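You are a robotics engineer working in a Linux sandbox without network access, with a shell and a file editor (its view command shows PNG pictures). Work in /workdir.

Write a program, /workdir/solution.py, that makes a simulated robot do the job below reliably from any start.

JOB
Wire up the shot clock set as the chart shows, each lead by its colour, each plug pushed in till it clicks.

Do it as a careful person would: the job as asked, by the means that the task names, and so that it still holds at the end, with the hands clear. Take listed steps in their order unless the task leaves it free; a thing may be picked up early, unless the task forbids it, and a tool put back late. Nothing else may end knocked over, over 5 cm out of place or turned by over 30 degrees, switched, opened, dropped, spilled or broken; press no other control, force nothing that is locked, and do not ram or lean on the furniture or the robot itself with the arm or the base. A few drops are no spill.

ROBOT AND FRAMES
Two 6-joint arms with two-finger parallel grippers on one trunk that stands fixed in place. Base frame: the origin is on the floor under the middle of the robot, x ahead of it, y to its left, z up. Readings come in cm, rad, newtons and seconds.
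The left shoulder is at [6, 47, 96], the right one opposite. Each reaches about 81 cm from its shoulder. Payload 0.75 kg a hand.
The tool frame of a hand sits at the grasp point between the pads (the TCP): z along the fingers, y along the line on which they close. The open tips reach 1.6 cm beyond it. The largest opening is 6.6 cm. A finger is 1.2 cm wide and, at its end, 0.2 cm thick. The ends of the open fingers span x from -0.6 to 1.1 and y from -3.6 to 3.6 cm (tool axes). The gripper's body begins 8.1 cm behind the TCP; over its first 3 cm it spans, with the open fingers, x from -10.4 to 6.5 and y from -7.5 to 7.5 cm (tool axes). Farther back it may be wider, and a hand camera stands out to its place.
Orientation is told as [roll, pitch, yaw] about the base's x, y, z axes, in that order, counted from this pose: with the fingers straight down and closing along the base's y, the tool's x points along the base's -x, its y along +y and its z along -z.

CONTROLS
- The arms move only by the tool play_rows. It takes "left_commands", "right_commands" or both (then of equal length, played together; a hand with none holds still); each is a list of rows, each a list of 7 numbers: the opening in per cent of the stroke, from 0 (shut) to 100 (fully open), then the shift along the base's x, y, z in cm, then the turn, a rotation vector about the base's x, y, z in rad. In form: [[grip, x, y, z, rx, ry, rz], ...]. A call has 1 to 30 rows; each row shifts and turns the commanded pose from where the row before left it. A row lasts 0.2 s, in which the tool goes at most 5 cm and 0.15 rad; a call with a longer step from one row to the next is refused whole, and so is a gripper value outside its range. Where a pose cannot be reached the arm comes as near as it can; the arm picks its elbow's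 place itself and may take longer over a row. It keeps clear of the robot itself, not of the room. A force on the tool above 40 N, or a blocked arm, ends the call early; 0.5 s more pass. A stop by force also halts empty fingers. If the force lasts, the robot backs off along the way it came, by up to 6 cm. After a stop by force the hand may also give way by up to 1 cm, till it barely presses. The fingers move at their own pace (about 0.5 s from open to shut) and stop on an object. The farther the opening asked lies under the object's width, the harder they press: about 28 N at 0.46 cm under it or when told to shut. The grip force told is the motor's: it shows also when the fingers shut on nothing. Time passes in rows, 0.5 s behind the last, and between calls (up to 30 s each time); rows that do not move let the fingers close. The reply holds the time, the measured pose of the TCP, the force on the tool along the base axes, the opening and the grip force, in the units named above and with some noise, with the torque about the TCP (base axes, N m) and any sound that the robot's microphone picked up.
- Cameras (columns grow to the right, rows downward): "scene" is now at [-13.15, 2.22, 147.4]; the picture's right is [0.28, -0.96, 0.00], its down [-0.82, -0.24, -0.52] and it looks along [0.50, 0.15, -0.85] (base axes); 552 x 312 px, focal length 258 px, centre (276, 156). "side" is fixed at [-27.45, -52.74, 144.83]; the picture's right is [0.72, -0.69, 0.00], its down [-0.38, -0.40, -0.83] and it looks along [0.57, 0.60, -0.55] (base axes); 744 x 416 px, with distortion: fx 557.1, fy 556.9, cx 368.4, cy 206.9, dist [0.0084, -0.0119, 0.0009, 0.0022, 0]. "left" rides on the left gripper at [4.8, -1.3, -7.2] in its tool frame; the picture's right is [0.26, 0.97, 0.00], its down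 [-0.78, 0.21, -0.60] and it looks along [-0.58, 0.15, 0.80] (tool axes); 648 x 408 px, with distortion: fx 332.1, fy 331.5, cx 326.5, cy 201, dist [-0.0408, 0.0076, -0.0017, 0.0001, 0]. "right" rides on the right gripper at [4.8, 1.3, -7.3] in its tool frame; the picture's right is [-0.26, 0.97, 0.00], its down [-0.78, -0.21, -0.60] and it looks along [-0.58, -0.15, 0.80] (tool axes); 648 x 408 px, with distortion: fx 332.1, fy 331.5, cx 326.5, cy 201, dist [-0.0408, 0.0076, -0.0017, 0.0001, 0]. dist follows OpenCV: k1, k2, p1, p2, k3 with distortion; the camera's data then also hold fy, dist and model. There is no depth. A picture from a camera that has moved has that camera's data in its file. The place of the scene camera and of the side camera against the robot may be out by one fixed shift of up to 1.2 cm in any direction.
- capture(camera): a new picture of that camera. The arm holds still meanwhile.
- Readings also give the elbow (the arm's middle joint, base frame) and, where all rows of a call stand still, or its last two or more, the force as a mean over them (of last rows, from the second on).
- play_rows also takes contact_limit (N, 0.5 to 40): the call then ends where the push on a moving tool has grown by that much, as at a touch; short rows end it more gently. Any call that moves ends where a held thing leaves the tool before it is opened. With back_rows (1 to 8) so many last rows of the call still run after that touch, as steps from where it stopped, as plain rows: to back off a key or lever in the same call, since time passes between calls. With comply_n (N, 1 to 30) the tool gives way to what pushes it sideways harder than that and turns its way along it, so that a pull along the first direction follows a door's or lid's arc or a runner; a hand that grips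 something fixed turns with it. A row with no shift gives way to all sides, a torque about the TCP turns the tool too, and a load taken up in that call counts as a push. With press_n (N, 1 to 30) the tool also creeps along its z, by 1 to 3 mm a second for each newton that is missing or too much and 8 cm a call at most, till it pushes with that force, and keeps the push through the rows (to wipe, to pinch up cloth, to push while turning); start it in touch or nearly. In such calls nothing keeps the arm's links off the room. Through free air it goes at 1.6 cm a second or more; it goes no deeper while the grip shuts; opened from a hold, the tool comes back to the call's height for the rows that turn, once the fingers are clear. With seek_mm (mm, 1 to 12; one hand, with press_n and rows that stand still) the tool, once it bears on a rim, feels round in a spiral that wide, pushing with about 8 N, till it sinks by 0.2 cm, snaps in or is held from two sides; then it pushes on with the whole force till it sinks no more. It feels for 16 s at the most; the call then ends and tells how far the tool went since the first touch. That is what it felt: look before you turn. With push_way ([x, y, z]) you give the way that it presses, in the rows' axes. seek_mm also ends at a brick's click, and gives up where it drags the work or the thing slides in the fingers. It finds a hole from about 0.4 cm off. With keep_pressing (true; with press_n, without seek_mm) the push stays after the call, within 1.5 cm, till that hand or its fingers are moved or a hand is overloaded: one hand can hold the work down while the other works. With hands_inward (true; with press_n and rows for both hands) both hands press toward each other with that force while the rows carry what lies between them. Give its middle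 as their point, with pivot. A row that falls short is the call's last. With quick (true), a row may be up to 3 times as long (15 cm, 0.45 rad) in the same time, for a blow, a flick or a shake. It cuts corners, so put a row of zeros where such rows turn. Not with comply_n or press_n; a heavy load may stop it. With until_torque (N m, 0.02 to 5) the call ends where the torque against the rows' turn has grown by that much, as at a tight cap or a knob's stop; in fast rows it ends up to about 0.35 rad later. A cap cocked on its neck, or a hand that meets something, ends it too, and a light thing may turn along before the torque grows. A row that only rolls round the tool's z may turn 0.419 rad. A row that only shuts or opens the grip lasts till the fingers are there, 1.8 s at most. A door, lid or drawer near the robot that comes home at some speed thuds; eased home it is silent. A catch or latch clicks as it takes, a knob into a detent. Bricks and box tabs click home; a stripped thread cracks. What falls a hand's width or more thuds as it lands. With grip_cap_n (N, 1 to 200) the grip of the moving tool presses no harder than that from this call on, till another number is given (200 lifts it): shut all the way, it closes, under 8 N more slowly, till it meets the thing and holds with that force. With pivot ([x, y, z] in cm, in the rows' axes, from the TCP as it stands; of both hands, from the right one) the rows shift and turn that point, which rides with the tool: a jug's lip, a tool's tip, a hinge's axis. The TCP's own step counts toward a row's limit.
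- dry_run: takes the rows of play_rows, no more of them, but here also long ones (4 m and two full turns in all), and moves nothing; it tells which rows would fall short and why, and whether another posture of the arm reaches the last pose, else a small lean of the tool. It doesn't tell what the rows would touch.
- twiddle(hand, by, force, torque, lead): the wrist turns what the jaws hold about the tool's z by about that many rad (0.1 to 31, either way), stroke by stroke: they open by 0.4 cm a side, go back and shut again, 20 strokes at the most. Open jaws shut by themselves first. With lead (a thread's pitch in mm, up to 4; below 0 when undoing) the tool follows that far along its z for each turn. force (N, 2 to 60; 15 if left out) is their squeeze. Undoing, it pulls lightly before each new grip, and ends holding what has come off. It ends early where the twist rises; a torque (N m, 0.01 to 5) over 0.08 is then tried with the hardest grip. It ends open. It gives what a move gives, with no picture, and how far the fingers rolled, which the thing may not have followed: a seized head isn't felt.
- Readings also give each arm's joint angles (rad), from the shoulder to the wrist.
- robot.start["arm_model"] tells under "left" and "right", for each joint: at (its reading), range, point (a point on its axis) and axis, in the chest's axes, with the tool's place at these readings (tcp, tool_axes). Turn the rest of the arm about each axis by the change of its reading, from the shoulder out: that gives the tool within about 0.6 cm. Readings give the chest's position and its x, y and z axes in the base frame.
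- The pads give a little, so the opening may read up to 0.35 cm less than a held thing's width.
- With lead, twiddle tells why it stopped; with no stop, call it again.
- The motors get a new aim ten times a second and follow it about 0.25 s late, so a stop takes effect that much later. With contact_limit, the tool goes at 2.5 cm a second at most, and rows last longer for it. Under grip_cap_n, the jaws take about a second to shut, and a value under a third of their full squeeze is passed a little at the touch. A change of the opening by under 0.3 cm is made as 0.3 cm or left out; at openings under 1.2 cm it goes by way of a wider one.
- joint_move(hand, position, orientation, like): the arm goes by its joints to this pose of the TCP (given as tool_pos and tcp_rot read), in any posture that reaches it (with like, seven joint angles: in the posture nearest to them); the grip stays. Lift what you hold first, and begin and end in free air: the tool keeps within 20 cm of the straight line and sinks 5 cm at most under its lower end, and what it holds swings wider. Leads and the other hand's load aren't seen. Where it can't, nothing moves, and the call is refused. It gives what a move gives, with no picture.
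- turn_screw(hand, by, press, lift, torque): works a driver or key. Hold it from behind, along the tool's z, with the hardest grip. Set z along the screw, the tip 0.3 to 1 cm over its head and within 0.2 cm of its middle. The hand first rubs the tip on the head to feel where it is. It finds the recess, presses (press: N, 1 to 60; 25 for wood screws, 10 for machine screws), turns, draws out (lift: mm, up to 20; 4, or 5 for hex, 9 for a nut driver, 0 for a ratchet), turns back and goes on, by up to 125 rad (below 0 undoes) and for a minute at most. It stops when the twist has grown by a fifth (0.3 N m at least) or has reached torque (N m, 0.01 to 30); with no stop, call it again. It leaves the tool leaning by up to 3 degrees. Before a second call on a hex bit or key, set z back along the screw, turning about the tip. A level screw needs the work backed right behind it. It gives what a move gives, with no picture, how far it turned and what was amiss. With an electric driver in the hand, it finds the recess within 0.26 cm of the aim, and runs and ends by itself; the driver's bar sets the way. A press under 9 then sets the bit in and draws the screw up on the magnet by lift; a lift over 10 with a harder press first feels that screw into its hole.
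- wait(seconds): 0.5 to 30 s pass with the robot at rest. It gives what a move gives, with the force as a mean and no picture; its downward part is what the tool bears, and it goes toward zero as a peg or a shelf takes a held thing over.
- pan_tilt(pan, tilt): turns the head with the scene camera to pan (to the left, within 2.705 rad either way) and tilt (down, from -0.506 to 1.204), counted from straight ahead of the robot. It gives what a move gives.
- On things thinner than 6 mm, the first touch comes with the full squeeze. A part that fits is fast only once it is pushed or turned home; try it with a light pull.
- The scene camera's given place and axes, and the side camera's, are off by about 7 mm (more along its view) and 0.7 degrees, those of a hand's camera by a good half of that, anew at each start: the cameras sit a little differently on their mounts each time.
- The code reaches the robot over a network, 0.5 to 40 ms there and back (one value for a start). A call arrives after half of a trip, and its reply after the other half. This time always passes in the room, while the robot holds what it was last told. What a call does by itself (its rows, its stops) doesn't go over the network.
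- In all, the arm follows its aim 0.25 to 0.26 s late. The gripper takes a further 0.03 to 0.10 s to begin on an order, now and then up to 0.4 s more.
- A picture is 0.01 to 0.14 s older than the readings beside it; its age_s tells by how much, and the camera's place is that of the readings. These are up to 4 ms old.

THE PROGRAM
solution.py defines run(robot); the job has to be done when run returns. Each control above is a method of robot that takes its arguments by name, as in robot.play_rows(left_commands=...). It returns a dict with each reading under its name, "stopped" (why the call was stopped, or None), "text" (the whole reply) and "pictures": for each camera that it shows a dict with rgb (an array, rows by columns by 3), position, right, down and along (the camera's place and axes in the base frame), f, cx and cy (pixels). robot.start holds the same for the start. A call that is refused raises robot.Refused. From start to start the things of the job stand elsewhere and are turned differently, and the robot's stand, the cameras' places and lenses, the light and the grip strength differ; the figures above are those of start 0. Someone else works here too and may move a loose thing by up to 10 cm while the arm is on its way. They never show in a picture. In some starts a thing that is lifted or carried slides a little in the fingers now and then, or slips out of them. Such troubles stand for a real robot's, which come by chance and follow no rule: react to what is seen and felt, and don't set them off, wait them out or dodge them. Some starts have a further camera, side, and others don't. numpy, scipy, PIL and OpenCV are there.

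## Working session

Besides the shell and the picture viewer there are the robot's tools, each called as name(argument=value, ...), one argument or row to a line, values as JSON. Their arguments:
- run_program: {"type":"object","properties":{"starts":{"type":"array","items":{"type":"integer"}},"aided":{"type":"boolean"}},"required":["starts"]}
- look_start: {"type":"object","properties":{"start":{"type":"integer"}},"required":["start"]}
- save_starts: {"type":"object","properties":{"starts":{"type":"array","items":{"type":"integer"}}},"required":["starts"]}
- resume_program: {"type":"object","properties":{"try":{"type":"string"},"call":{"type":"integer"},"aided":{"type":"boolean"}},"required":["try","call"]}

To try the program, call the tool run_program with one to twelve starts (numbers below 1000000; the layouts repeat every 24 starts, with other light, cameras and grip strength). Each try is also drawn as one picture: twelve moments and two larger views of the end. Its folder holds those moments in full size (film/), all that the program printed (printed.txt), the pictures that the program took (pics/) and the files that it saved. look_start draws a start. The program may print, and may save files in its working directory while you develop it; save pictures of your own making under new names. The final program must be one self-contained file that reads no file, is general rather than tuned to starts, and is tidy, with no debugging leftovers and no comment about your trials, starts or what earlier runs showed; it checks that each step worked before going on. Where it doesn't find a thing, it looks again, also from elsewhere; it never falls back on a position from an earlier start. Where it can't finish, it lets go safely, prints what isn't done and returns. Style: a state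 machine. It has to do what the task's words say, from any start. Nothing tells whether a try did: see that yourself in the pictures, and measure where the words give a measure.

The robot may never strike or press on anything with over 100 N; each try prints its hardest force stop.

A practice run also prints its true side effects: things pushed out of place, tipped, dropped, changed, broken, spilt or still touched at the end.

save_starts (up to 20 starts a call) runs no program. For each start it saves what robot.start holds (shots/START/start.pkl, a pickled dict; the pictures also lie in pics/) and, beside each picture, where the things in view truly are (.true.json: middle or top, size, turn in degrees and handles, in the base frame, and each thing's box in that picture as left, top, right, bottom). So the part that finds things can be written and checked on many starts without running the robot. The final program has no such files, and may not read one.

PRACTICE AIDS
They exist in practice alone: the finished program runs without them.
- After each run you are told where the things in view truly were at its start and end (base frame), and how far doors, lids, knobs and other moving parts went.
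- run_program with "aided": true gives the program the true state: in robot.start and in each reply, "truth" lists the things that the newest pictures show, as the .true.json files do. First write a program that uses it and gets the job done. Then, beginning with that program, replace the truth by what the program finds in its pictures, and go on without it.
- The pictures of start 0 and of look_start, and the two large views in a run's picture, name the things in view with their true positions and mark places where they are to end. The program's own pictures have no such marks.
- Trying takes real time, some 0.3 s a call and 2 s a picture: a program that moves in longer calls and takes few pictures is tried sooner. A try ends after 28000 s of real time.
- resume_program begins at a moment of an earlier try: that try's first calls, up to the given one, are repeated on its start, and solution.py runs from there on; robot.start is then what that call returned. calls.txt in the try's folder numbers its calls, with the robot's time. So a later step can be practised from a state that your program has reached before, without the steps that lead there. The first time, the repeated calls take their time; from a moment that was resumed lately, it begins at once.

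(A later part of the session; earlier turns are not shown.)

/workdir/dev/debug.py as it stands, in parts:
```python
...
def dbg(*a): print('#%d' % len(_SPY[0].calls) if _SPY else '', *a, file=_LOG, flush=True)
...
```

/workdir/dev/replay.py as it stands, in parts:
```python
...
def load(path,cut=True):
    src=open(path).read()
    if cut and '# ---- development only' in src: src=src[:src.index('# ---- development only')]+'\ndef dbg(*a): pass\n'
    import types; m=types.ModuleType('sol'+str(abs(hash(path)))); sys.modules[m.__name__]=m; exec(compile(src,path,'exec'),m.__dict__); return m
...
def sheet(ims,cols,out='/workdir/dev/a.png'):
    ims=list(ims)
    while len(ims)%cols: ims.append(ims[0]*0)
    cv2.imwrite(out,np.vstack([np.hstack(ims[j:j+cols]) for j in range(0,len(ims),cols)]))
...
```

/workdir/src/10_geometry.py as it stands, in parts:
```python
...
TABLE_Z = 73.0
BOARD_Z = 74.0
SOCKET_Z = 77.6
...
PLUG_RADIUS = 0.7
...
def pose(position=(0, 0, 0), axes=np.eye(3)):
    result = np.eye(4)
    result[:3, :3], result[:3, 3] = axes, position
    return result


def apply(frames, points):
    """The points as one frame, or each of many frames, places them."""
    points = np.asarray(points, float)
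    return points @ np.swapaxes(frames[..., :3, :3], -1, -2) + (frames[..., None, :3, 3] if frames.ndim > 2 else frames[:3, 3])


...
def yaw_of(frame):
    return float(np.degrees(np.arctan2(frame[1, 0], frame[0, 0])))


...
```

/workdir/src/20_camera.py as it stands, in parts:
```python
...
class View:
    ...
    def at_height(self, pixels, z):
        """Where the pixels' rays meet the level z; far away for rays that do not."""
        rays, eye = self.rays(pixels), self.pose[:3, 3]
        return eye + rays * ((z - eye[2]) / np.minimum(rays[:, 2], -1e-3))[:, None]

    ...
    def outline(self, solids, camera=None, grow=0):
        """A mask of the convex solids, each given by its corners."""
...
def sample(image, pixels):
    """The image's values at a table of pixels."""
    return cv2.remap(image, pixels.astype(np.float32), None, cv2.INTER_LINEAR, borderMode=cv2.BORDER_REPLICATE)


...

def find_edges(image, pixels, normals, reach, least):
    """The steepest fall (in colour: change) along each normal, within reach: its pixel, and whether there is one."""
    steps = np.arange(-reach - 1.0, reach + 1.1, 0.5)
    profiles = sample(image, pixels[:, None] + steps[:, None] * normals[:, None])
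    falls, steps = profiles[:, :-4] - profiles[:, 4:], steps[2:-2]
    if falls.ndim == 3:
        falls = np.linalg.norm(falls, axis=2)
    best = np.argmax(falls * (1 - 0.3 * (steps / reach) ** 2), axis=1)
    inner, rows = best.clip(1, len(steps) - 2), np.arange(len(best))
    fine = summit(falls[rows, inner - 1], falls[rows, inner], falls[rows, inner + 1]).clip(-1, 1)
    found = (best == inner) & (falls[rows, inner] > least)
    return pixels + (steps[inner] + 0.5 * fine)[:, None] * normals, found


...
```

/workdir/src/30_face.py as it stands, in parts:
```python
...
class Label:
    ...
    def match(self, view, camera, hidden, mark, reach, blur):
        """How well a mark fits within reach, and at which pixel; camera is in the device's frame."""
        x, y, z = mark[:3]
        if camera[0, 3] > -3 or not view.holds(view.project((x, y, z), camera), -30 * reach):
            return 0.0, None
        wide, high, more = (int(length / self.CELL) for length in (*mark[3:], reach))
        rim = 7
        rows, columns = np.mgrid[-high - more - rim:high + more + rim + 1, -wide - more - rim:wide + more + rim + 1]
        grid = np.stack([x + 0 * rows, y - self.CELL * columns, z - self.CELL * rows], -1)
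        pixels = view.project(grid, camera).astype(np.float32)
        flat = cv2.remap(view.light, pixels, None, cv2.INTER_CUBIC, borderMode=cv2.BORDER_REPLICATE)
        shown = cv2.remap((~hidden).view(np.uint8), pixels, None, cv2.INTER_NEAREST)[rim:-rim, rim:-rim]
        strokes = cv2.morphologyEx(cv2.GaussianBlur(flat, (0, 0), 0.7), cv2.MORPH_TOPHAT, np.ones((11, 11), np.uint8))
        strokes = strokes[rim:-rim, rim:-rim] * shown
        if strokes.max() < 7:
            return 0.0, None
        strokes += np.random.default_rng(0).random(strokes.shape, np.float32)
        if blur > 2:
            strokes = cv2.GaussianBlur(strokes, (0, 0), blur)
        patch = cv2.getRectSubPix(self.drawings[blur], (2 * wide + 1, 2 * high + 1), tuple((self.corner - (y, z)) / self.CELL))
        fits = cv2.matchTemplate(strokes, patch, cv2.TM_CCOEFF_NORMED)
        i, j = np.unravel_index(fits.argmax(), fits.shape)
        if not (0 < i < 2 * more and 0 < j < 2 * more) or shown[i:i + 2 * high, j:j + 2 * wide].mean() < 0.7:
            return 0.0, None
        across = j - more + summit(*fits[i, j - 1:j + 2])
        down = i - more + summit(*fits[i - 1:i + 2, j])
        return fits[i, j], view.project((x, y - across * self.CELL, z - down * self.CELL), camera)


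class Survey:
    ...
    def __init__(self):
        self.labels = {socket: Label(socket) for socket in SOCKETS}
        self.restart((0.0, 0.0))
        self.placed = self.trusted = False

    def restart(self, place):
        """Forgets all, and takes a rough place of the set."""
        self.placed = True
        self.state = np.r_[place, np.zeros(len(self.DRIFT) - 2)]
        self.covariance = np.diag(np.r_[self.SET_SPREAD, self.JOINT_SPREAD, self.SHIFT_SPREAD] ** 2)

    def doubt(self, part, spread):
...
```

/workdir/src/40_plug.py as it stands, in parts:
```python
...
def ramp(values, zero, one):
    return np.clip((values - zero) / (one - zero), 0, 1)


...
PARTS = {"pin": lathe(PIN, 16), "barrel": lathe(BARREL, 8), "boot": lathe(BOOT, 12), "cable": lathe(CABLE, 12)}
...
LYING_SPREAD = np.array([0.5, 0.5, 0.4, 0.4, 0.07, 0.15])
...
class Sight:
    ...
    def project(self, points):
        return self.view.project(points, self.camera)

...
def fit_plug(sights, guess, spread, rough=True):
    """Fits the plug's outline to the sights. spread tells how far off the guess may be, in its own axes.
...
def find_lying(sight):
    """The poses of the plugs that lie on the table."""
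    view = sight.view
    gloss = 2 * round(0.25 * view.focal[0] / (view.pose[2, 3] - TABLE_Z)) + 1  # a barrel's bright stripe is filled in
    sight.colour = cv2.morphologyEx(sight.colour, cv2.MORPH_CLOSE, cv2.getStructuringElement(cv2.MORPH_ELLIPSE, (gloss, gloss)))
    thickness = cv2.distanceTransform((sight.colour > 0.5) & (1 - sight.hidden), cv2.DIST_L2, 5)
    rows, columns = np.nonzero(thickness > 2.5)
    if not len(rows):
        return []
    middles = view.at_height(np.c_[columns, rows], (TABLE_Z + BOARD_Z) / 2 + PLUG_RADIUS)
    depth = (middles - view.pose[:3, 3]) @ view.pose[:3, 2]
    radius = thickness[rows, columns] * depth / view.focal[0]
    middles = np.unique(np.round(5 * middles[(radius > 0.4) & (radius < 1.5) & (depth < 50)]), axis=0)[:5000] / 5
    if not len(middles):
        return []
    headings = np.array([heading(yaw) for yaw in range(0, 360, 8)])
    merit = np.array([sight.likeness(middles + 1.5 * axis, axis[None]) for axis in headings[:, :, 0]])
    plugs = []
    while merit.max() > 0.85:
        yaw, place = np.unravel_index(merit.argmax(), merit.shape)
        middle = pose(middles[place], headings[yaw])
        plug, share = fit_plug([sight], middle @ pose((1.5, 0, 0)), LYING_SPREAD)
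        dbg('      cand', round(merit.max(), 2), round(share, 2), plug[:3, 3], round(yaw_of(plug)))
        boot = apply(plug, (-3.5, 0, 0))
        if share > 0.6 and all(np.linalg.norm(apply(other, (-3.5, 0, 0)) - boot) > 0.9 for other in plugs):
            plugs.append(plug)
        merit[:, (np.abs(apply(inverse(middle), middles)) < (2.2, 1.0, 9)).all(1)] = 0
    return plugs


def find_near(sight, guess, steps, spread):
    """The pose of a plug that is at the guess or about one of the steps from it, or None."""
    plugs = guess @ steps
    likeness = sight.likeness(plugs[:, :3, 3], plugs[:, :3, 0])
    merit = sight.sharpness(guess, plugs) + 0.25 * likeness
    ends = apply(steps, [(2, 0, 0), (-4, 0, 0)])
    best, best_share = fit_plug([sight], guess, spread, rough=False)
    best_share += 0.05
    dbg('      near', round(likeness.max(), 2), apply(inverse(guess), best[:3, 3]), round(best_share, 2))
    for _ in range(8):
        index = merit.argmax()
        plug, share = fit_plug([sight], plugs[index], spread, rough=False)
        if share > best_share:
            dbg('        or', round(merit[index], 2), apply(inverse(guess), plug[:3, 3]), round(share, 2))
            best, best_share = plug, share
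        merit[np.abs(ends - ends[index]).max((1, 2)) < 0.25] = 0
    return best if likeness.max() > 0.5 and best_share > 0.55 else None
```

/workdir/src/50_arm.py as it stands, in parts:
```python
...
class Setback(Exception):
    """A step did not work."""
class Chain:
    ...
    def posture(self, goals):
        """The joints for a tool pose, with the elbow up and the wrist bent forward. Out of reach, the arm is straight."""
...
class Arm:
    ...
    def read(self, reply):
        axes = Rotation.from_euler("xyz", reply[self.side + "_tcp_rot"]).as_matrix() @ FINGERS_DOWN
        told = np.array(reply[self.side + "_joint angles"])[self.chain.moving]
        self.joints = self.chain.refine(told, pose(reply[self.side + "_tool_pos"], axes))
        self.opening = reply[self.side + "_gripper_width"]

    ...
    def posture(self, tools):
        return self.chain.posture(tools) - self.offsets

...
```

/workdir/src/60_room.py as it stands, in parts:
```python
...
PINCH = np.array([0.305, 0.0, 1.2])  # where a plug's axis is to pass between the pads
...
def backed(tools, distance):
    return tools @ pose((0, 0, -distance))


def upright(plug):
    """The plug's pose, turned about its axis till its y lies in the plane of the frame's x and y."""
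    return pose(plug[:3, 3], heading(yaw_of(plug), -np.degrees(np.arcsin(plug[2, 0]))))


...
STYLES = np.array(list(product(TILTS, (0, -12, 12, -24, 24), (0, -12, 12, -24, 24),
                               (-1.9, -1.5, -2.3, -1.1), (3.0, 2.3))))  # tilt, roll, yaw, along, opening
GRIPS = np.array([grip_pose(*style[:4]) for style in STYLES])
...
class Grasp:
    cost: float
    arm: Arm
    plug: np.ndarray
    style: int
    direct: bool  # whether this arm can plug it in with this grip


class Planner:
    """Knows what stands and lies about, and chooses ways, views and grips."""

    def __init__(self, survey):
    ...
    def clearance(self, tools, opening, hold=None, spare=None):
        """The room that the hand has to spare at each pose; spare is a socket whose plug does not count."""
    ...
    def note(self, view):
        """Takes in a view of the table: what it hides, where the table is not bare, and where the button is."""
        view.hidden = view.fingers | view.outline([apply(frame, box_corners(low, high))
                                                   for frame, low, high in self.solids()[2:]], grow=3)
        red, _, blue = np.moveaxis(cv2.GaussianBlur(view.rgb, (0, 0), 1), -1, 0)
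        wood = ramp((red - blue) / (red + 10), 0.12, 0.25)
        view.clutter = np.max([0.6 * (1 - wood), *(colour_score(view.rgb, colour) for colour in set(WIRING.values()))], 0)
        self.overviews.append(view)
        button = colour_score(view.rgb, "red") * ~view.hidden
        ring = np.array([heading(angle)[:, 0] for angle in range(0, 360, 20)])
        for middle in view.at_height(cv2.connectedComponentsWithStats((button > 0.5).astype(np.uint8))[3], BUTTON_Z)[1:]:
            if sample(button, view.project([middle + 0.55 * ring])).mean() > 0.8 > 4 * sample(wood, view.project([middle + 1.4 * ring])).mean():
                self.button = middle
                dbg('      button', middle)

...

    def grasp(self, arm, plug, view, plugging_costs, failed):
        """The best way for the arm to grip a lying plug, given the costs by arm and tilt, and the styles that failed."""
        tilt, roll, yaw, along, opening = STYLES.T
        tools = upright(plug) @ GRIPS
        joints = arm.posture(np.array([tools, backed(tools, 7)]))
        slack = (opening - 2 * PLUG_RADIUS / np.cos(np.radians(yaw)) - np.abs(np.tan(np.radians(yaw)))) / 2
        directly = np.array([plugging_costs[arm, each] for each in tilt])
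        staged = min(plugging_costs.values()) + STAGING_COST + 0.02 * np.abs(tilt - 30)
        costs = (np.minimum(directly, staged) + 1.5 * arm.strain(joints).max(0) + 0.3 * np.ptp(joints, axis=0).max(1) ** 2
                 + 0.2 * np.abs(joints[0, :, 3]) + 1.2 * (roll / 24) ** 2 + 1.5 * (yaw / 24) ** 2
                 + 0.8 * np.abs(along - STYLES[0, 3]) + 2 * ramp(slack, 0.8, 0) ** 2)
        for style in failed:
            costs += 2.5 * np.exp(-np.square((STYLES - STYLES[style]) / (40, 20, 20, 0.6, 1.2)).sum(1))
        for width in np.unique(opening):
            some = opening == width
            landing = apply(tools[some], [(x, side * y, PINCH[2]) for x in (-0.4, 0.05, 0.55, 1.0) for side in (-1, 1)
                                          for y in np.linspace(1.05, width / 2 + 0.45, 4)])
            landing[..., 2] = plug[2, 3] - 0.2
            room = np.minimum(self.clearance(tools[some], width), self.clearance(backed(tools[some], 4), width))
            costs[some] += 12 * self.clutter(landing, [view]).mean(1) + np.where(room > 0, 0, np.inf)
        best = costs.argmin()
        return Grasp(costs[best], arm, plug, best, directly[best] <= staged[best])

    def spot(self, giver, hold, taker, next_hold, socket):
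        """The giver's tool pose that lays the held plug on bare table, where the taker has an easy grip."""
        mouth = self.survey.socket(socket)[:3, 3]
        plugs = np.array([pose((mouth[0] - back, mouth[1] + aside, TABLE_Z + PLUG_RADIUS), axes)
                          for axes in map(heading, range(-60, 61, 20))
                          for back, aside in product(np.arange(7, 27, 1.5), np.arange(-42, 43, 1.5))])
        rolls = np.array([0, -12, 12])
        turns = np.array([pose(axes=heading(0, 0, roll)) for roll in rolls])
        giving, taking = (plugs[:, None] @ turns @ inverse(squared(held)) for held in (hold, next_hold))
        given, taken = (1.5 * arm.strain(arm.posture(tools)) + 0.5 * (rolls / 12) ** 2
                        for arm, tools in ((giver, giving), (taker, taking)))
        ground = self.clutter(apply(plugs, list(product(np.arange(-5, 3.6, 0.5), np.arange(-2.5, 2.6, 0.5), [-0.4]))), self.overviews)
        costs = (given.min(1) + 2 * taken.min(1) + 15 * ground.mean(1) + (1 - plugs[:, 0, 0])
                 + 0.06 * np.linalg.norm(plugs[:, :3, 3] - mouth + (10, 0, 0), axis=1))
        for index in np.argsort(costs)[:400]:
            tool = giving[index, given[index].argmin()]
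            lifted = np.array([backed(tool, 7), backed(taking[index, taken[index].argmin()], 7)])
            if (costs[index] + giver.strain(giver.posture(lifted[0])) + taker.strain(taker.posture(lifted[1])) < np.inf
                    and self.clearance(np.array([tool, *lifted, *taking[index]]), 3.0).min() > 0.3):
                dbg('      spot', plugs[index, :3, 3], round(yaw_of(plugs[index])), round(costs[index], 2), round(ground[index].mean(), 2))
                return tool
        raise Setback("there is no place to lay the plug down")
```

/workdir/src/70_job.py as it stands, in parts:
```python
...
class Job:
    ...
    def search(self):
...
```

View /workdir/dev/a.png

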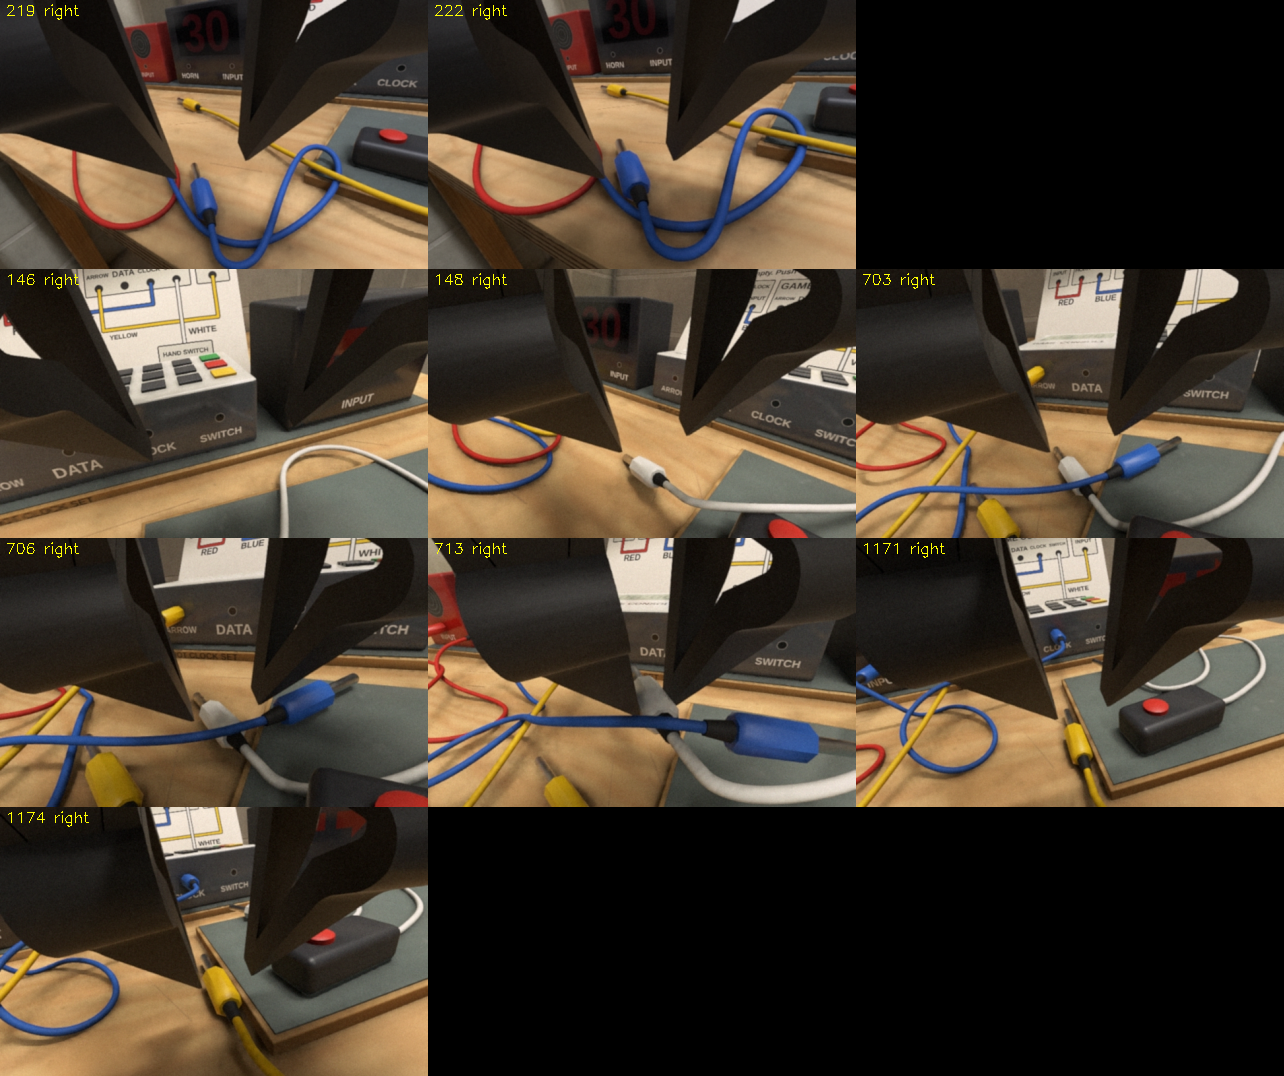

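```bash
cd /workdir; ls runs/026_start26/pics/*.png | tail -3; cat > dev/seat.py <<'E'
import sys,re,numpy as np
# one line for each dock/seat: first tip, strokes (force:depth), device motion, depth seen
for d in sys.argv[1:]:
    print(d); cur=None; st=None
    def out(c):
        if c and (c['s'] or c['m']): print(' ',c['n'],c['name'],'miss',c['m'],'|',' '.join(c['s']),'| dev',c['d0'],'->',c['d1'],'|',' '.join(c['e']))
    for l in open(d+'/log.txt'):
        w=l.split()
        if len(w)<2: continue
        if re.match(r'[A-Z]{4,}$',w[1]) and w[1] not in('HEARD','STOPPED','SETBACK'):
            st=w[1]
            if st in('DOCK','REGRIP'): out(cur); cur=dict(n=w[0],name=' '.join(w[1:]),s=[],e=[],m=0,d0=None,d1=None,f=None,last=-9)
        if not cur: continue
        if w[1]=='stroke': cur['f']=w[2]
        if w[1]=='tip':
            x=float(re.search(r'\[ *([-\d.]+)',l).group(1)); m=re.search(r'(game .|shot c|posses)\[([\d.]+), ([-\d.]+).*?/([-\d.]+)',l)
            if st=='DOCK' and cur['last']>-.6 and x<cur['last']-.5: cur['m']+=1
            cur['last']=x
            if m: cur['d1']=m.group(2,3,4); cur['d0']=cur['d0'] or cur['d1']
            if cur['f']: cur['s'].append('%d:%.1f'%(round(float(cur['f'])),x)); cur['f']=None
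        if w[1]=='HEARD' and st in('SEAT','DOCK'): cur['s'].append(w[2].upper())
        if w[1]=='depth' and st in('RELEASE','REGRIP'): cur['e'].append('None' if 'None' in l else re.search(r'\[ *([-\d.]+)',l).group(1))
        if w[1]=='SETBACK' and st in('SEAT','RELEASE','REGRIP'): cur['e'].append(' '.join(w[2:8]))
    out(cur)
E
python3 dev/seat.py runs/026_start2[469] runs/026_start30 | tr -d "'"; grep -A40 "INSPECT" runs/026_start29/log.txt | grep -E "depth|labels" | cut -c1-130
```

```text
runs/026_start26/pics/747_right.png
runs/026_start26/pics/749_right.png
runs/026_start26/pics/752_right.png
runs/026_start24
  #47 DOCK console SWITCH right miss 0 | 3:1.3 3:1.9 2:2.0 2:2.1 3:2.3 4:2.4 4:2.6 5:2.9 4:3.0 SNAP 4:3.2 4:3.2 | dev (49.9, -2.3, -87.0) -> (50.0, -2.3, -87.0) | 3.03
  #129 DOCK arrow INPUT right miss 0 | 3:1.4 3:1.8 3:2.0 3:2.1 4:2.2 5:2.3 6:2.4 6:2.7 5:2.8 5:3.0 5:3.2 SNAP 6:3.4 5:3.4 | dev (50.9, -25.8, -87.0) -> (51.2, -25.7, -87.0) | 3.04
  #210 DOCK console CLOCK right miss 0 | 3:1.2 3:1.6 3:1.8 3:1.9 4:2.0 4:2.1 6:2.2 6:2.6 6:2.9 6:3.1 SNAP 5:3.3 4:3.4 | dev (50.2, -2.3, -87.0) -> (50.3, -2.2, -87.0) | 3.03
  #1546 DOCK console ARROW left miss 0 | 3:1.3 3:1.7 3:1.9 2:2.0 3:2.1 5:2.2 6:2.3 7:2.5 6:2.6 6:3.5 0:3.6 1:3.6 2:3.8 3:3.9 SNAP 4:4.0 4:4.1 | dev (50.3, -2.2, -87.0) -> (50.9, -2.2, -90.0) | 3.01
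runs/026_start26
  #195 DOCK console CLOCK right miss 0 | 3:1.6 3:1.9 2:2.0 3:2.1 4:2.2 5:2.4 5:2.5 6:2.9 6:3.1 SNAP 6:3.3 5:3.3 | dev (58.0, -4.9, -91.0) -> (58.1, -4.9, -91.0) | 3.08
  #350 DOCK horn INPUT left miss 0 | 3:1.0 3:1.2 4:1.6 4:1.8 5:1.9 6:2.0 7:2.2 7:2.3 8:2.5 7:2.7 7:2.9 8:3.0 8:3.1 9:3.3 10:3.5 6:3.7 SNAP 6:3.9 6:4.0 | dev (58.6, 34.2, -93.0) -> (60.0, 34.1, -94.0) | None None None None
  #580 DOCK clock HORN left miss 0 | 3:1.2 3:1.6 3:2.0 1:2.1 2:2.2 3:2.3 4:2.5 4:2.4 5:2.6 5:2.7 6:2.8 7:3.0 7:3.1 SNAP 8:3.3 7:3.4 | dev (59.0, 17.8, -95.0) -> (59.4, 17.8, -95.0) | 3.04
runs/026_start29
  #53 DOCK console SWITCH right miss 0 | 3:1.3 3:1.5 4:1.7 5:1.9 5:2.0 6:2.1 7:2.3 7:2.6 6:2.9 6:3.0 SNAP 6:3.2 5:3.2 | dev (58.9, -6.9, -89.0) -> (59.0, -6.9, -89.0) | 3.04
  #134 DOCK arrow INPUT right miss 0 | 3:1.2 3:1.7 2:1.9 2:2.1 3:2.2 4:2.3 5:2.5 5:2.7 4:2.9 SNAP 4:3.1 3:3.2 | dev (59.1, -30.4, -89.0) -> (59.2, -30.4, -89.0) | 3.03
  #253 DOCK console CLOCK right miss 0 | 3:1.2 3:1.4 4:1.7 4:1.9 4:2.0 5:2.1 6:2.2 8:2.3 7:2.5 8:2.7 8:2.9 SNAP 7:3.1 7:3.2 | dev (59.1, -6.9, -89.0) -> (59.3, -6.8, -89.0) | 3.02
  #392 DOCK console ARROW left miss 0 | 3:1.2 3:1.6 3:1.8 4:1.9 5:2.2 4:2.3 5:2.6 4:2.7 4:2.8 5:3.2 4:3.3 5:3.6 4:3.7 4:3.8 SNAP 5:4.0 4:4.1 | dev (59.3, -6.8, -89.0) -> (60.1, -7.1, -91.0) | 3.06
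  #518 DOCK clock INPUT left miss 0 | 3:1.3 3:1.5 4:1.9 4:2.0 5:2.1 6:2.3 6:2.4 6:2.5 7:2.6 7:3.0 6:3.2 6:3.3 6:3.5 SNAP 7:3.7 6:3.8 | dev (58.8, 16.6, -89.0) -> (59.1, 16.5, -88.0) | 2.98
  #574 DOCK horn INPUT left miss 0 | 3:1.5 3:1.9 3:2.0 4:2.1 5:2.2 6:2.3 7:2.5 7:2.9 6:3.0 6:3.2 SNAP 6:3.4 6:3.5 | dev (58.7, 32.6, -89.0) -> (58.9, 32.6, -89.0) | 3.03
  #629 DOCK clock HORN left miss 0 | 3:1.2 3:1.5 4:1.8 4:2.0 4:2.1 5:2.2 6:2.3 7:2.2 6:2.4 7:2.6 7:2.8 SNAP 7:3.0 6:3.1 | dev (59.3, 16.5, -88.0) -> (59.5, 16.5, -88.0) | 3.02
runs/026_start30
  #471 DOCK console ARROW left miss 0 | 3:1.6 3:1.9 2:1.9 4:2.0 5:2.1 6:2.3 6:2.5 6:2.6 SNAP 5:2.8 4:2.9 | dev (51.8, -2.2, -89.0) -> (51.9, -2.2, -89.0) | 2.98
  #551 DOCK clock INPUT left miss 0 | 3:1.1 3:1.3 4:1.6 4:1.8 5:2.0 6:2.1 7:2.1 8:2.4 8:2.6 8:2.8 7:3.0 SNAP 8:3.2 6:3.2 | dev (51.1, 21.2, -89.0) -> (51.4, 21.2, -89.0) | 3.05
  #605 DOCK horn INPUT left miss 0 | 3:1.2 3:1.4 4:1.7 5:1.9 5:2.2 4:2.2 5:2.4 6:2.6 6:2.7 7:2.8 8:3.0 8:3.1 8:3.3 SNAP 9:3.5 8:3.6 | dev (51.0, 37.2, -89.0) -> (51.3, 37.3, -89.0) | 3.03
  #661 DOCK clock HORN left miss 0 | 3:1.2 3:1.4 4:1.7 5:1.9 4:2.0 6:2.1 7:2.1 8:2.0 9:2.2 9:2.4 9:2.6 9:2.9 8:3.1 SNAP 8:3.3 7:3.4 | dev (51.5, 21.3, -89.0) -> (51.9, 21.3, -90.0) | 2.98
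  #1091 DOCK console CLOCK right miss 0 | 3:1.3 3:1.9 2:2.0 3:2.0 4:2.1 6:2.2 6:2.3 7:2.7 6:3.0 6:3.2 SNAP 6:3.4 5:3.5 | dev (52.3, -2.2, -89.0) -> (52.5, -2.3, -88.0) | 3.08
#665     labels {'horn INPUT': 2, 'clock HORN': 2} [54.39 -0.33  0.29] [ 0.1  -0.13  1.22] [-1.7 -0.7  0.3  4.5  1.6  0. ] [ 0.24 
#665     depth seen [ 3.02 -0.02 -0.01]
#667     labels {'horn INPUT': 3, 'clock HORN': 1, 'console ARROW': 1} [54.39 -0.33  0.29] [ 0.1  -0.12  1.23] [-1.6 -0.7  0.3  4.
#667     depth seen [ 3.09 -0.05  0.05]
#669     labels {'horn INPUT': 3, 'clock INPUT': 2, 'console DATA': 3} [54.4  -0.34  0.29] [ 0.1  -0.13  1.24] [-1.6 -0.7  0.3  4.
#669     depth seen [3.06 0.02 0.03]
#671     labels {'console ARROW': 2, 'console DATA': 4, 'console CLOCK': 3, 'console SWITCH': 4} [54.42 -0.36  0.29] [ 0.1  -0.13 
#671     depth seen [3.04 0.06 0.02]
#674     labels {'console ARROW': 1, 'console DATA': 4, 'console CLOCK': 2, 'console SWITCH': 2} [54.45 -0.32  0.3 ] [ 0.09 -0.13 
#674     depth seen [ 3.06 -0.03 -0.08]
#676     labels {'console DATA': 4, 'console CLOCK': 2, 'console SWITCH': 2, 'arrow INPUT': 3} [54.46 -0.32  0.3 ] [ 0.09 -0.12  1
#676     depth seen [3.1  0.02 0.07]
#678     labels {'console SWITCH': 3, 'arrow INPUT': 2} [54.47 -0.3   0.3 ] [ 0.09 -0.13  1.27] [-0.5 -0.4  0.   2.2  0.1 -2.8] [ 
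#678     depth seen [3.02 0.05 0.02]
```

```bash
cd /workdir; python3 - <<'E'
import cv2,glob,numpy as np,sys,json
sys.path.insert(0,'/workdir/dev'); from replay import sheet
fs=sorted(glob.glob('/workdir/runs/026_start26/pics/*_left.png')); print([f[-12:-9] for f in fs])
ims=[]
for f in [fs[1],fs[2],fs[4],fs[6]]:
    im=cv2.imread(f)[::-1,::-1]; im=cv2.resize(im,(648,408)); cv2.putText(im,f[-12:-9],(5,15),0,0.5,(0,255,255),1); ims.append(im)
sheet(ims,2)
for f in glob.glob('shots/2/pics/*scene.true.json'):
    for t in json.load(open(f))['things']: print({k:v for k,v in t.items() if k!='box'})
E
```

```text
['000', '007', '010', '012', '015', '017', '071', '074', '076', '080', '088', '097', '099', '101', '104', '107', '123', '125', '128', '130', '132', '135', '138', '141', '149', '156', '158', '162', '165', '172', '180', '183', '185', '188', '195', '198', '206', '270', '272', '276', '291', '293', '296', '299', '309', '311', '313', '316', '323', '332', '334', '336', '339', '354', '356', '358', '360', '367', '373', '375', '377', '380', '388', '390', '397', '400', '418', '427', '436', '438', '440', '442', '446', '448', '450', '452', '458', '460', '462', '464', '466', '472', '474', '476', '478', '480', '486', '488', '490', '492', '494', '500', '502', '504', '506', '508', '522', '525', '527', '530', '537', '539', '546', '549', '555', '564', '566', '568', '570', '572', '575', '582', '585', '593', '596', '602', '610', '612', '614', '617', '625', '627', '634', '637', '651', '665', '699']
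{'name': 'blue lead', 'centre': [24.8, 17.0, 73.4], 'corners': [[21.1, 6.1, 73.5], [25.3, 5.7, 73.2], [28.9, 30.3, 73.7], [24.9, 30.5, 73.7]], 'top_z': 73.7}
{'name': 'blue plug', 'centre': [25.1, 33.8, 73.7], 'size': [1.4, 1.4, 7.0], 'yaw': 8.0, 'tilt': 90, 'foot_top_z': [73.0, 74.4]}
{'name': 'blue plug', 'centre': [29.1, 33.6, 73.7], 'size': [1.4, 1.4, 7.0], 'yaw': 13.0, 'tilt': 90, 'foot_top_z': [73.0, 74.4]}
{'name': 'red lead', 'centre': [33.5, 16.9, 73.4], 'corners': [[30.4, 5.8, 73.5], [34.7, 5.6, 73.2], [36.8, 30.4, 73.7], [32.8, 30.3, 73.7]], 'top_z': 73.7}
{'name': 'red plug', 'centre': [32.8, 33.6, 73.7], 'size': [1.4, 1.4, 7.0], 'yaw': 11.0, 'tilt': 90, 'foot_top_z': [73.0, 74.4]}
{'name': 'red plug', 'centre': [36.8, 33.7, 73.7], 'size': [1.4, 1.4, 7.0], 'yaw': 9.0, 'tilt': 90, 'foot_top_z': [73.0, 74.4]}
{'name': 'yellow lead', 'centre': [53.6, 22.4, 73.3], 'corners': [[44.8, 33.0, 73.7], [59.2, 11.3, 73.2], [61.4, 13.0, 73.2], [48.1, 35.1, 73.7]], 'top_z': 73.7}
{'name': 'yellow plug', 'centre': [43.2, 35.9, 73.7], 'size': [1.4, 1.4, 7.0], 'yaw': 33.0, 'tilt': 90, 'foot_top_z': [73.0, 74.4]}
{'name': 'yellow plug', 'centre': [46.4, 37.8, 73.7], 'size': [1.4, 1.4, 7.0], 'yaw': -146.0, 'tilt': 90, 'foot_top_z': [73.0, 74.4]}
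{'name': 'white lead', 'centre': [36.2, -31.0, 74.3], 'corners': [[32.6, -39.6, 74.3], [37.3, -40.4, 74.3], [41.3, -20.0, 74.8], [34.4, -19.0, 75.1]], 'top_z': 75.1}
{'name': 'white plug', 'centre': [41.8, -16.7, 74.8], 'size': [1.4, 1.4, 7.0], 'yaw': -8.0, 'tilt': 90, 'foot_top_z': [74.0, 75.5]}
{'name': 'hand switch', 'centre': [34.9, -15.8, 75.3], 'size': [7.0, 3.2, 2.6], 'yaw': -98.0, 'tilt': 0, 'foot_top_z': [74.0, 76.6]}
{'name': 'game console', 'centre': [57.9, -4.9, 77.5], 'size': [25.0, 9.5, 6.5], 'yaw': -91.0, 'tilt': 0, 'foot_top_z': [74.2, 80.9]}
{'name': 'game horn', 'centre': [58.5, 34.4, 80.3], 'size': [11.0, 9.0, 11.5], 'yaw': -93.0, 'tilt': 0, 'foot_top_z': [74.5, 86.1]}
{'name': 'shot clock set board', 'centre': [58.0, 1.6, 73.8], 'size': [80.0, 12.0, 1.0], 'yaw': -91.0, 'tilt': 0, 'foot_top_z': [73.0, 74.6]}
{'name': 'shot clock', 'centre': [58.1, 18.2, 81.2], 'size': [16.0, 9.0, 13.5], 'yaw': -93.0, 'tilt': 0, 'foot_top_z': [74.4, 88.0]}
```

View /workdir/dev/a.png

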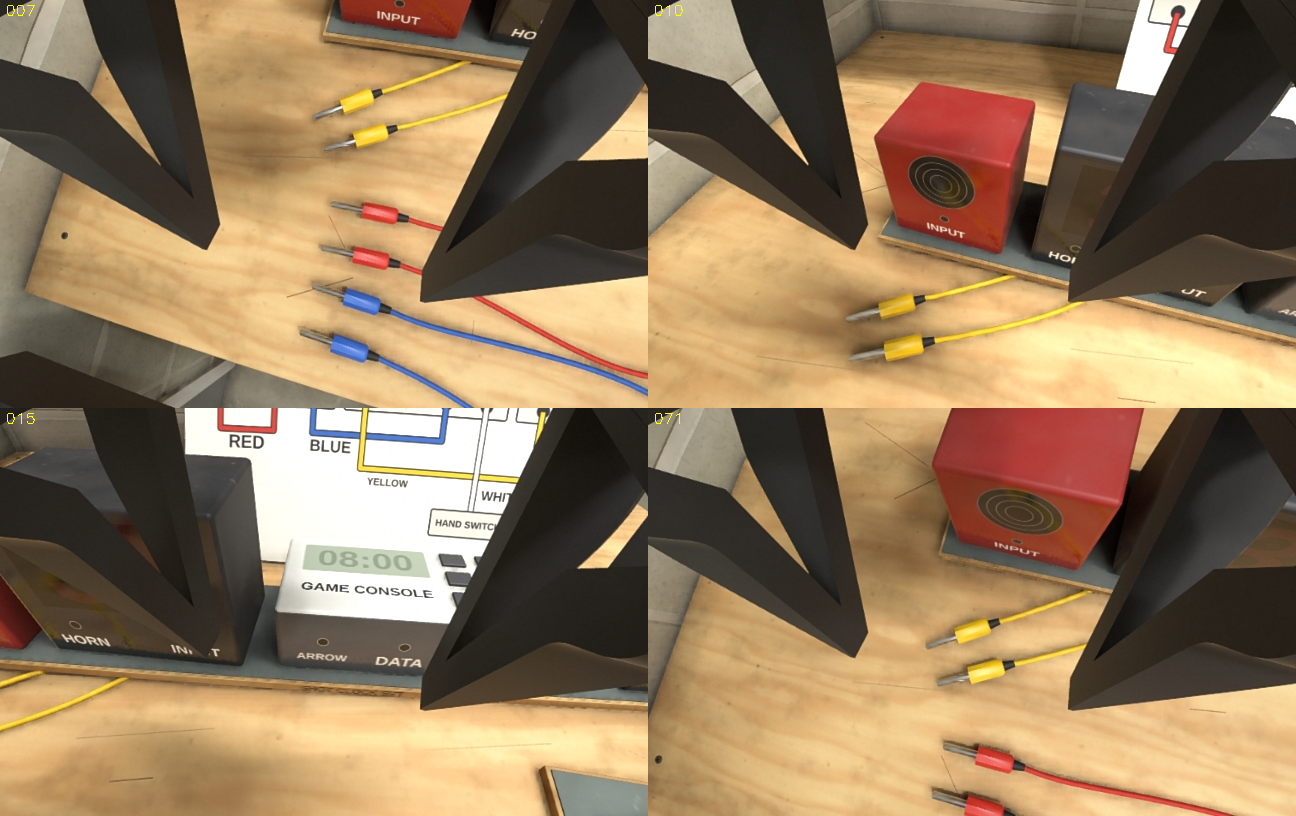

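```bash
cd /workdir; cp -r src old/src_v2; python3 - <<'E'
def edit(p,*pairs):
    s=open(p).read()
    for a,b in pairs:
        assert s.count(a)==1,(p,a,s.count(a))
        s=s.replace(a,b)
    open(p,'w').write(s)
edit('src/20_camera.py',('''def find_edges(image''','''def correlate(image, shown, patch):
    """How well a patch fits the shown part of an image at each place, and what share of the patch's light is shown."""
    def total(field, weights=np.ones_like(patch)):
        return cv2.matchTemplate((field * shown).astype(np.float32), weights, cv2.TM_CCORR).astype(float)

    count, image_sum, patch_sum = total(1.0) + 1e-3, total(image), total(1.0, patch)
    spread = (total(image ** 2) - image_sum ** 2 / count) * (total(1.0, patch ** 2) - patch_sum ** 2 / count)
    return (total(image, patch) - image_sum * patch_sum / count) / np.sqrt(np.maximum(spread, 1e4)), patch_sum / patch.sum()


def find_edges(image'''))
edit('src/30_face.py',
('''        fits = cv2.matchTemplate(strokes, patch, cv2.TM_CCOEFF_NORMED)
        i, j = np.unravel_index(fits.argmax(), fits.shape)
        if not (0 < i < 2 * more and 0 < j < 2 * more) or shown[i:i + 2 * high, j:j + 2 * wide].mean() < 0.7:
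''','''        fits, shares = correlate(strokes, shown, patch)
        needed = 0.4 if z == SOCKET_Z else 0.6
        i, j = np.unravel_index((fits * (shares > needed - 0.15)).argmax(), fits.shape)
        if not (0 < i < 2 * more and 0 < j < 2 * more) or shares[i, j] < needed:
'''),
('''        self.restart((0.0, 0.0))
        self.placed = self.trusted = False

    def restart(self, place):
        """Forgets all, and takes a rough place of the set."""
        self.placed = True
        self.state = np.r_[place, np.zeros(len(self.DRIFT) - 2)]
        self.covariance = np.diag(np.r_[self.SET_SPREAD, self.JOINT_SPREAD, self.SHIFT_SPREAD] ** 2)
''','''        self.state, self.covariance = np.zeros(len(self.DRIFT)), None
        self.placed = self.trusted = False

    def restart(self, place):
        """Takes a rough place of the set, and doubts all else."""
        shift_spread = self.SHIFT_SPREAD * (40 if self.placed else 1)
        self.state[self.SET] = (*place, 0, 0, 0, 0)
        self.covariance = np.diag(np.r_[self.SET_SPREAD, self.JOINT_SPREAD, shift_spread] ** 2)
        self.placed = True
'''))
edit('src/40_plug.py',
('''        plug, share = fit_plug([sight], middle @ pose((1.5, 0, 0)), LYING_SPREAD)
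''','''        guesses = [pose(view.at_height(view.project(middles[place]), level + PLUG_RADIUS)[0], headings[yaw])
                   for level in (TABLE_Z, BOARD_Z)]
        plug, share = max((fit_plug([sight], guess @ pose((1.5, 0, 0)), LYING_SPREAD) for guess in guesses),
                          key=lambda fit: fit[1])
'''),
('likeness.max() > 0.5 and','likeness.max() > 0.3 and'))
edit('src/60_room.py',
('(-1.9, -1.5, -2.3, -1.1), (3.0, 2.3))))','(-1.9, -1.5, -2.3, -1.1), (3.0, 2.3, 1.8))))'),
('''    direct: bool  # whether this arm can plug it in with this grip
''','''    direct: bool  # whether this arm can plug it in with this grip

    @property
    def tool(self):
        return upright(self.plug) @ GRIPS[self.style]
'''),
('''        self.overviews.append(view)
''',''),
('''    def grasp(self, arm, plug, view, plugging_costs, failed):
        """The best way for the arm to grip a lying plug, given the costs by arm and tilt, and the styles that failed."""
''','''    def grasp(self, arm, plug, view, plugging_costs, penalties):
        """The best way for the arm to grip a lying plug, given the costs by arm and tilt, and a penalty for each style."""
'''),
('''                 + 0.8 * np.abs(along - STYLES[0, 3]) + 2 * ramp(slack, 0.8, 0) ** 2)
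        for style in failed:
            costs += 2.5 * np.exp(-np.square((STYLES - STYLES[style]) / (40, 20, 20, 0.6, 1.2)).sum(1))
        for width in np.unique(opening):
            some = opening == width
            landing = apply(tools[some], [(x, side * y, PINCH[2]) for x in (-0.4, 0.05, 0.55, 1.0) for side in (-1, 1)
                                          for y in np.linspace(1.05, width / 2 + 0.45, 4)])
            landing[..., 2] = plug[2, 3] - 0.2
            room = np.minimum(self.clearance(tools[some], width), self.clearance(backed(tools[some], 4), width))
            costs[some] += 12 * self.clutter(landing, [view]).mean(1) + np.where(room > 0, 0, np.inf)
''','''                 + 0.8 * np.abs(along - STYLES[0, 3]) + 2 * ramp(slack, 0.8, 0) ** 2 + penalties)
        costs[slack < 0.1] = np.inf
        itself = view.outline([apply(plug, part) for part in PARTS.values()], grow=2).astype(np.uint8)
        around = apply(upright(plug), [list(product(range(-4, 2), (-2.5, -1.8, 1.8, 2.5), [-0.7]))])
        ground = np.percentile(self.clutter(around, [view]), 25)
        for width in np.unique(opening):
            some = np.flatnonzero((opening == width) & (costs < costs.min() + 8))
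            if not len(some):
                costs[opening == width] = np.inf
                continue
            landing = apply(tools[some], [(x, side * y, PINCH[2]) for x in (-0.4, 0.05, 0.55, 1.0) for side in (-1, 1)
                                          for y in np.linspace(0.85, width / 2 + 0.35, 5)])
            landing[..., 2] = plug[2, 3] - 0.2
            clutter = (self.clutter(landing, [view]) - ground).clip(0) * (sample(itself, view.project(landing)) == 0)
            room = np.minimum(self.clearance(tools[some], width), self.clearance(backed(tools[some], 4), width))
            costs[some] += 16 * (width / 2 - 0.5) * clutter.mean(1) + np.where(room > 0, 0, np.inf)
'''))
s=open('src/60_room.py').read()
a=s.index("        for width in np.unique(opening):"); b=s.index("        best = costs.argmin()")
s=s[:a]+'''        for width in np.unique(opening):
            some = opening == width
            landing = apply(tools[some], [(x, side * y, PINCH[2]) for x in (-0.4, 0.05, 0.55, 1.0) for side in (-1, 1)
                                          for y in np.linspace(0.85, width / 2 + 0.35, 5)])
            landing[..., 2] = plug[2, 3] - 0.2
            clutter = (self.clutter(landing, [view]) - ground).clip(0) * (sample(itself, view.project(landing)) == 0)
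            costs[some] += 16 * (width / 2 - 0.5) * clutter.mean(1)
        for style in np.argsort(costs)[:np.isfinite(costs).sum()]:
            if self.clearance(np.array([tools[style], backed(tools[style], 4)]), opening[style]).min() > 0:
                return Grasp(costs[style], arm, plug, style, directly[style] <= staged[style])
        return Grasp(np.inf, arm, plug, 0, False)
'''+s[s.index("\n    def spot("):]
a=s.index("        for index in np.argsort(costs)[:400]:"); b=s.index('        raise Setback("there is no place')
s=s[:a]+'''        order = np.argsort(costs)[:np.isfinite(costs).sum()]
        for first in range(0, len(order), 100):
            some = order[first:first + 100]
            gives, takes = giving[some, given[some].argmin(1)], taking[some, taken[some].argmin(1)]
            room = self.clearance(np.array([gives, takes, backed(gives, 7), backed(takes, 7)]), 3.0).min(0)
            strain = giver.strain(giver.posture(backed(gives, 7))) + taker.strain(taker.posture(backed(takes, 7)))
            for index in np.flatnonzero((room > 0.3) & (strain < np.inf)):
                dbg('      spot', plugs[some[index], :3, 3], round(yaw_of(plugs[some[index]])), round(costs[some[index]], 2), round(ground[some[index]].mean(), 2))
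                return gives[index]
'''+s[b:]
open('src/60_room.py','w').write(s)
E
grep -n "clearance" src/60_room.py | head -20
```

```text
92:    def clearance(self, tools, opening, hold=None, spare=None):
110:        enough = min(1.5, self.clearance(ends, opening, hold).min())
119:            room = self.clearance(arm.place(path), opening, hold).min()
131:        free = (self.clearance(tools, 3.0, hold) > 0.9) & (arm.strain(path) < np.inf) & (np.abs(path - arm.joints).max(1) < 1)
143:        costs[self.clearance(tools, arm.STROKE) < 1.5] = np.inf
174:        room = self.clearance(backed(tools, 0.3), 1.4, spare=socket).min(1)
204:            if self.clearance(np.array([tools[style], backed(tools[style], 4)]), opening[style]).min() > 0:
226:            room = self.clearance(np.array([gives, takes, backed(gives, 7), backed(takes, 7)]), 3.0).min(0)
```

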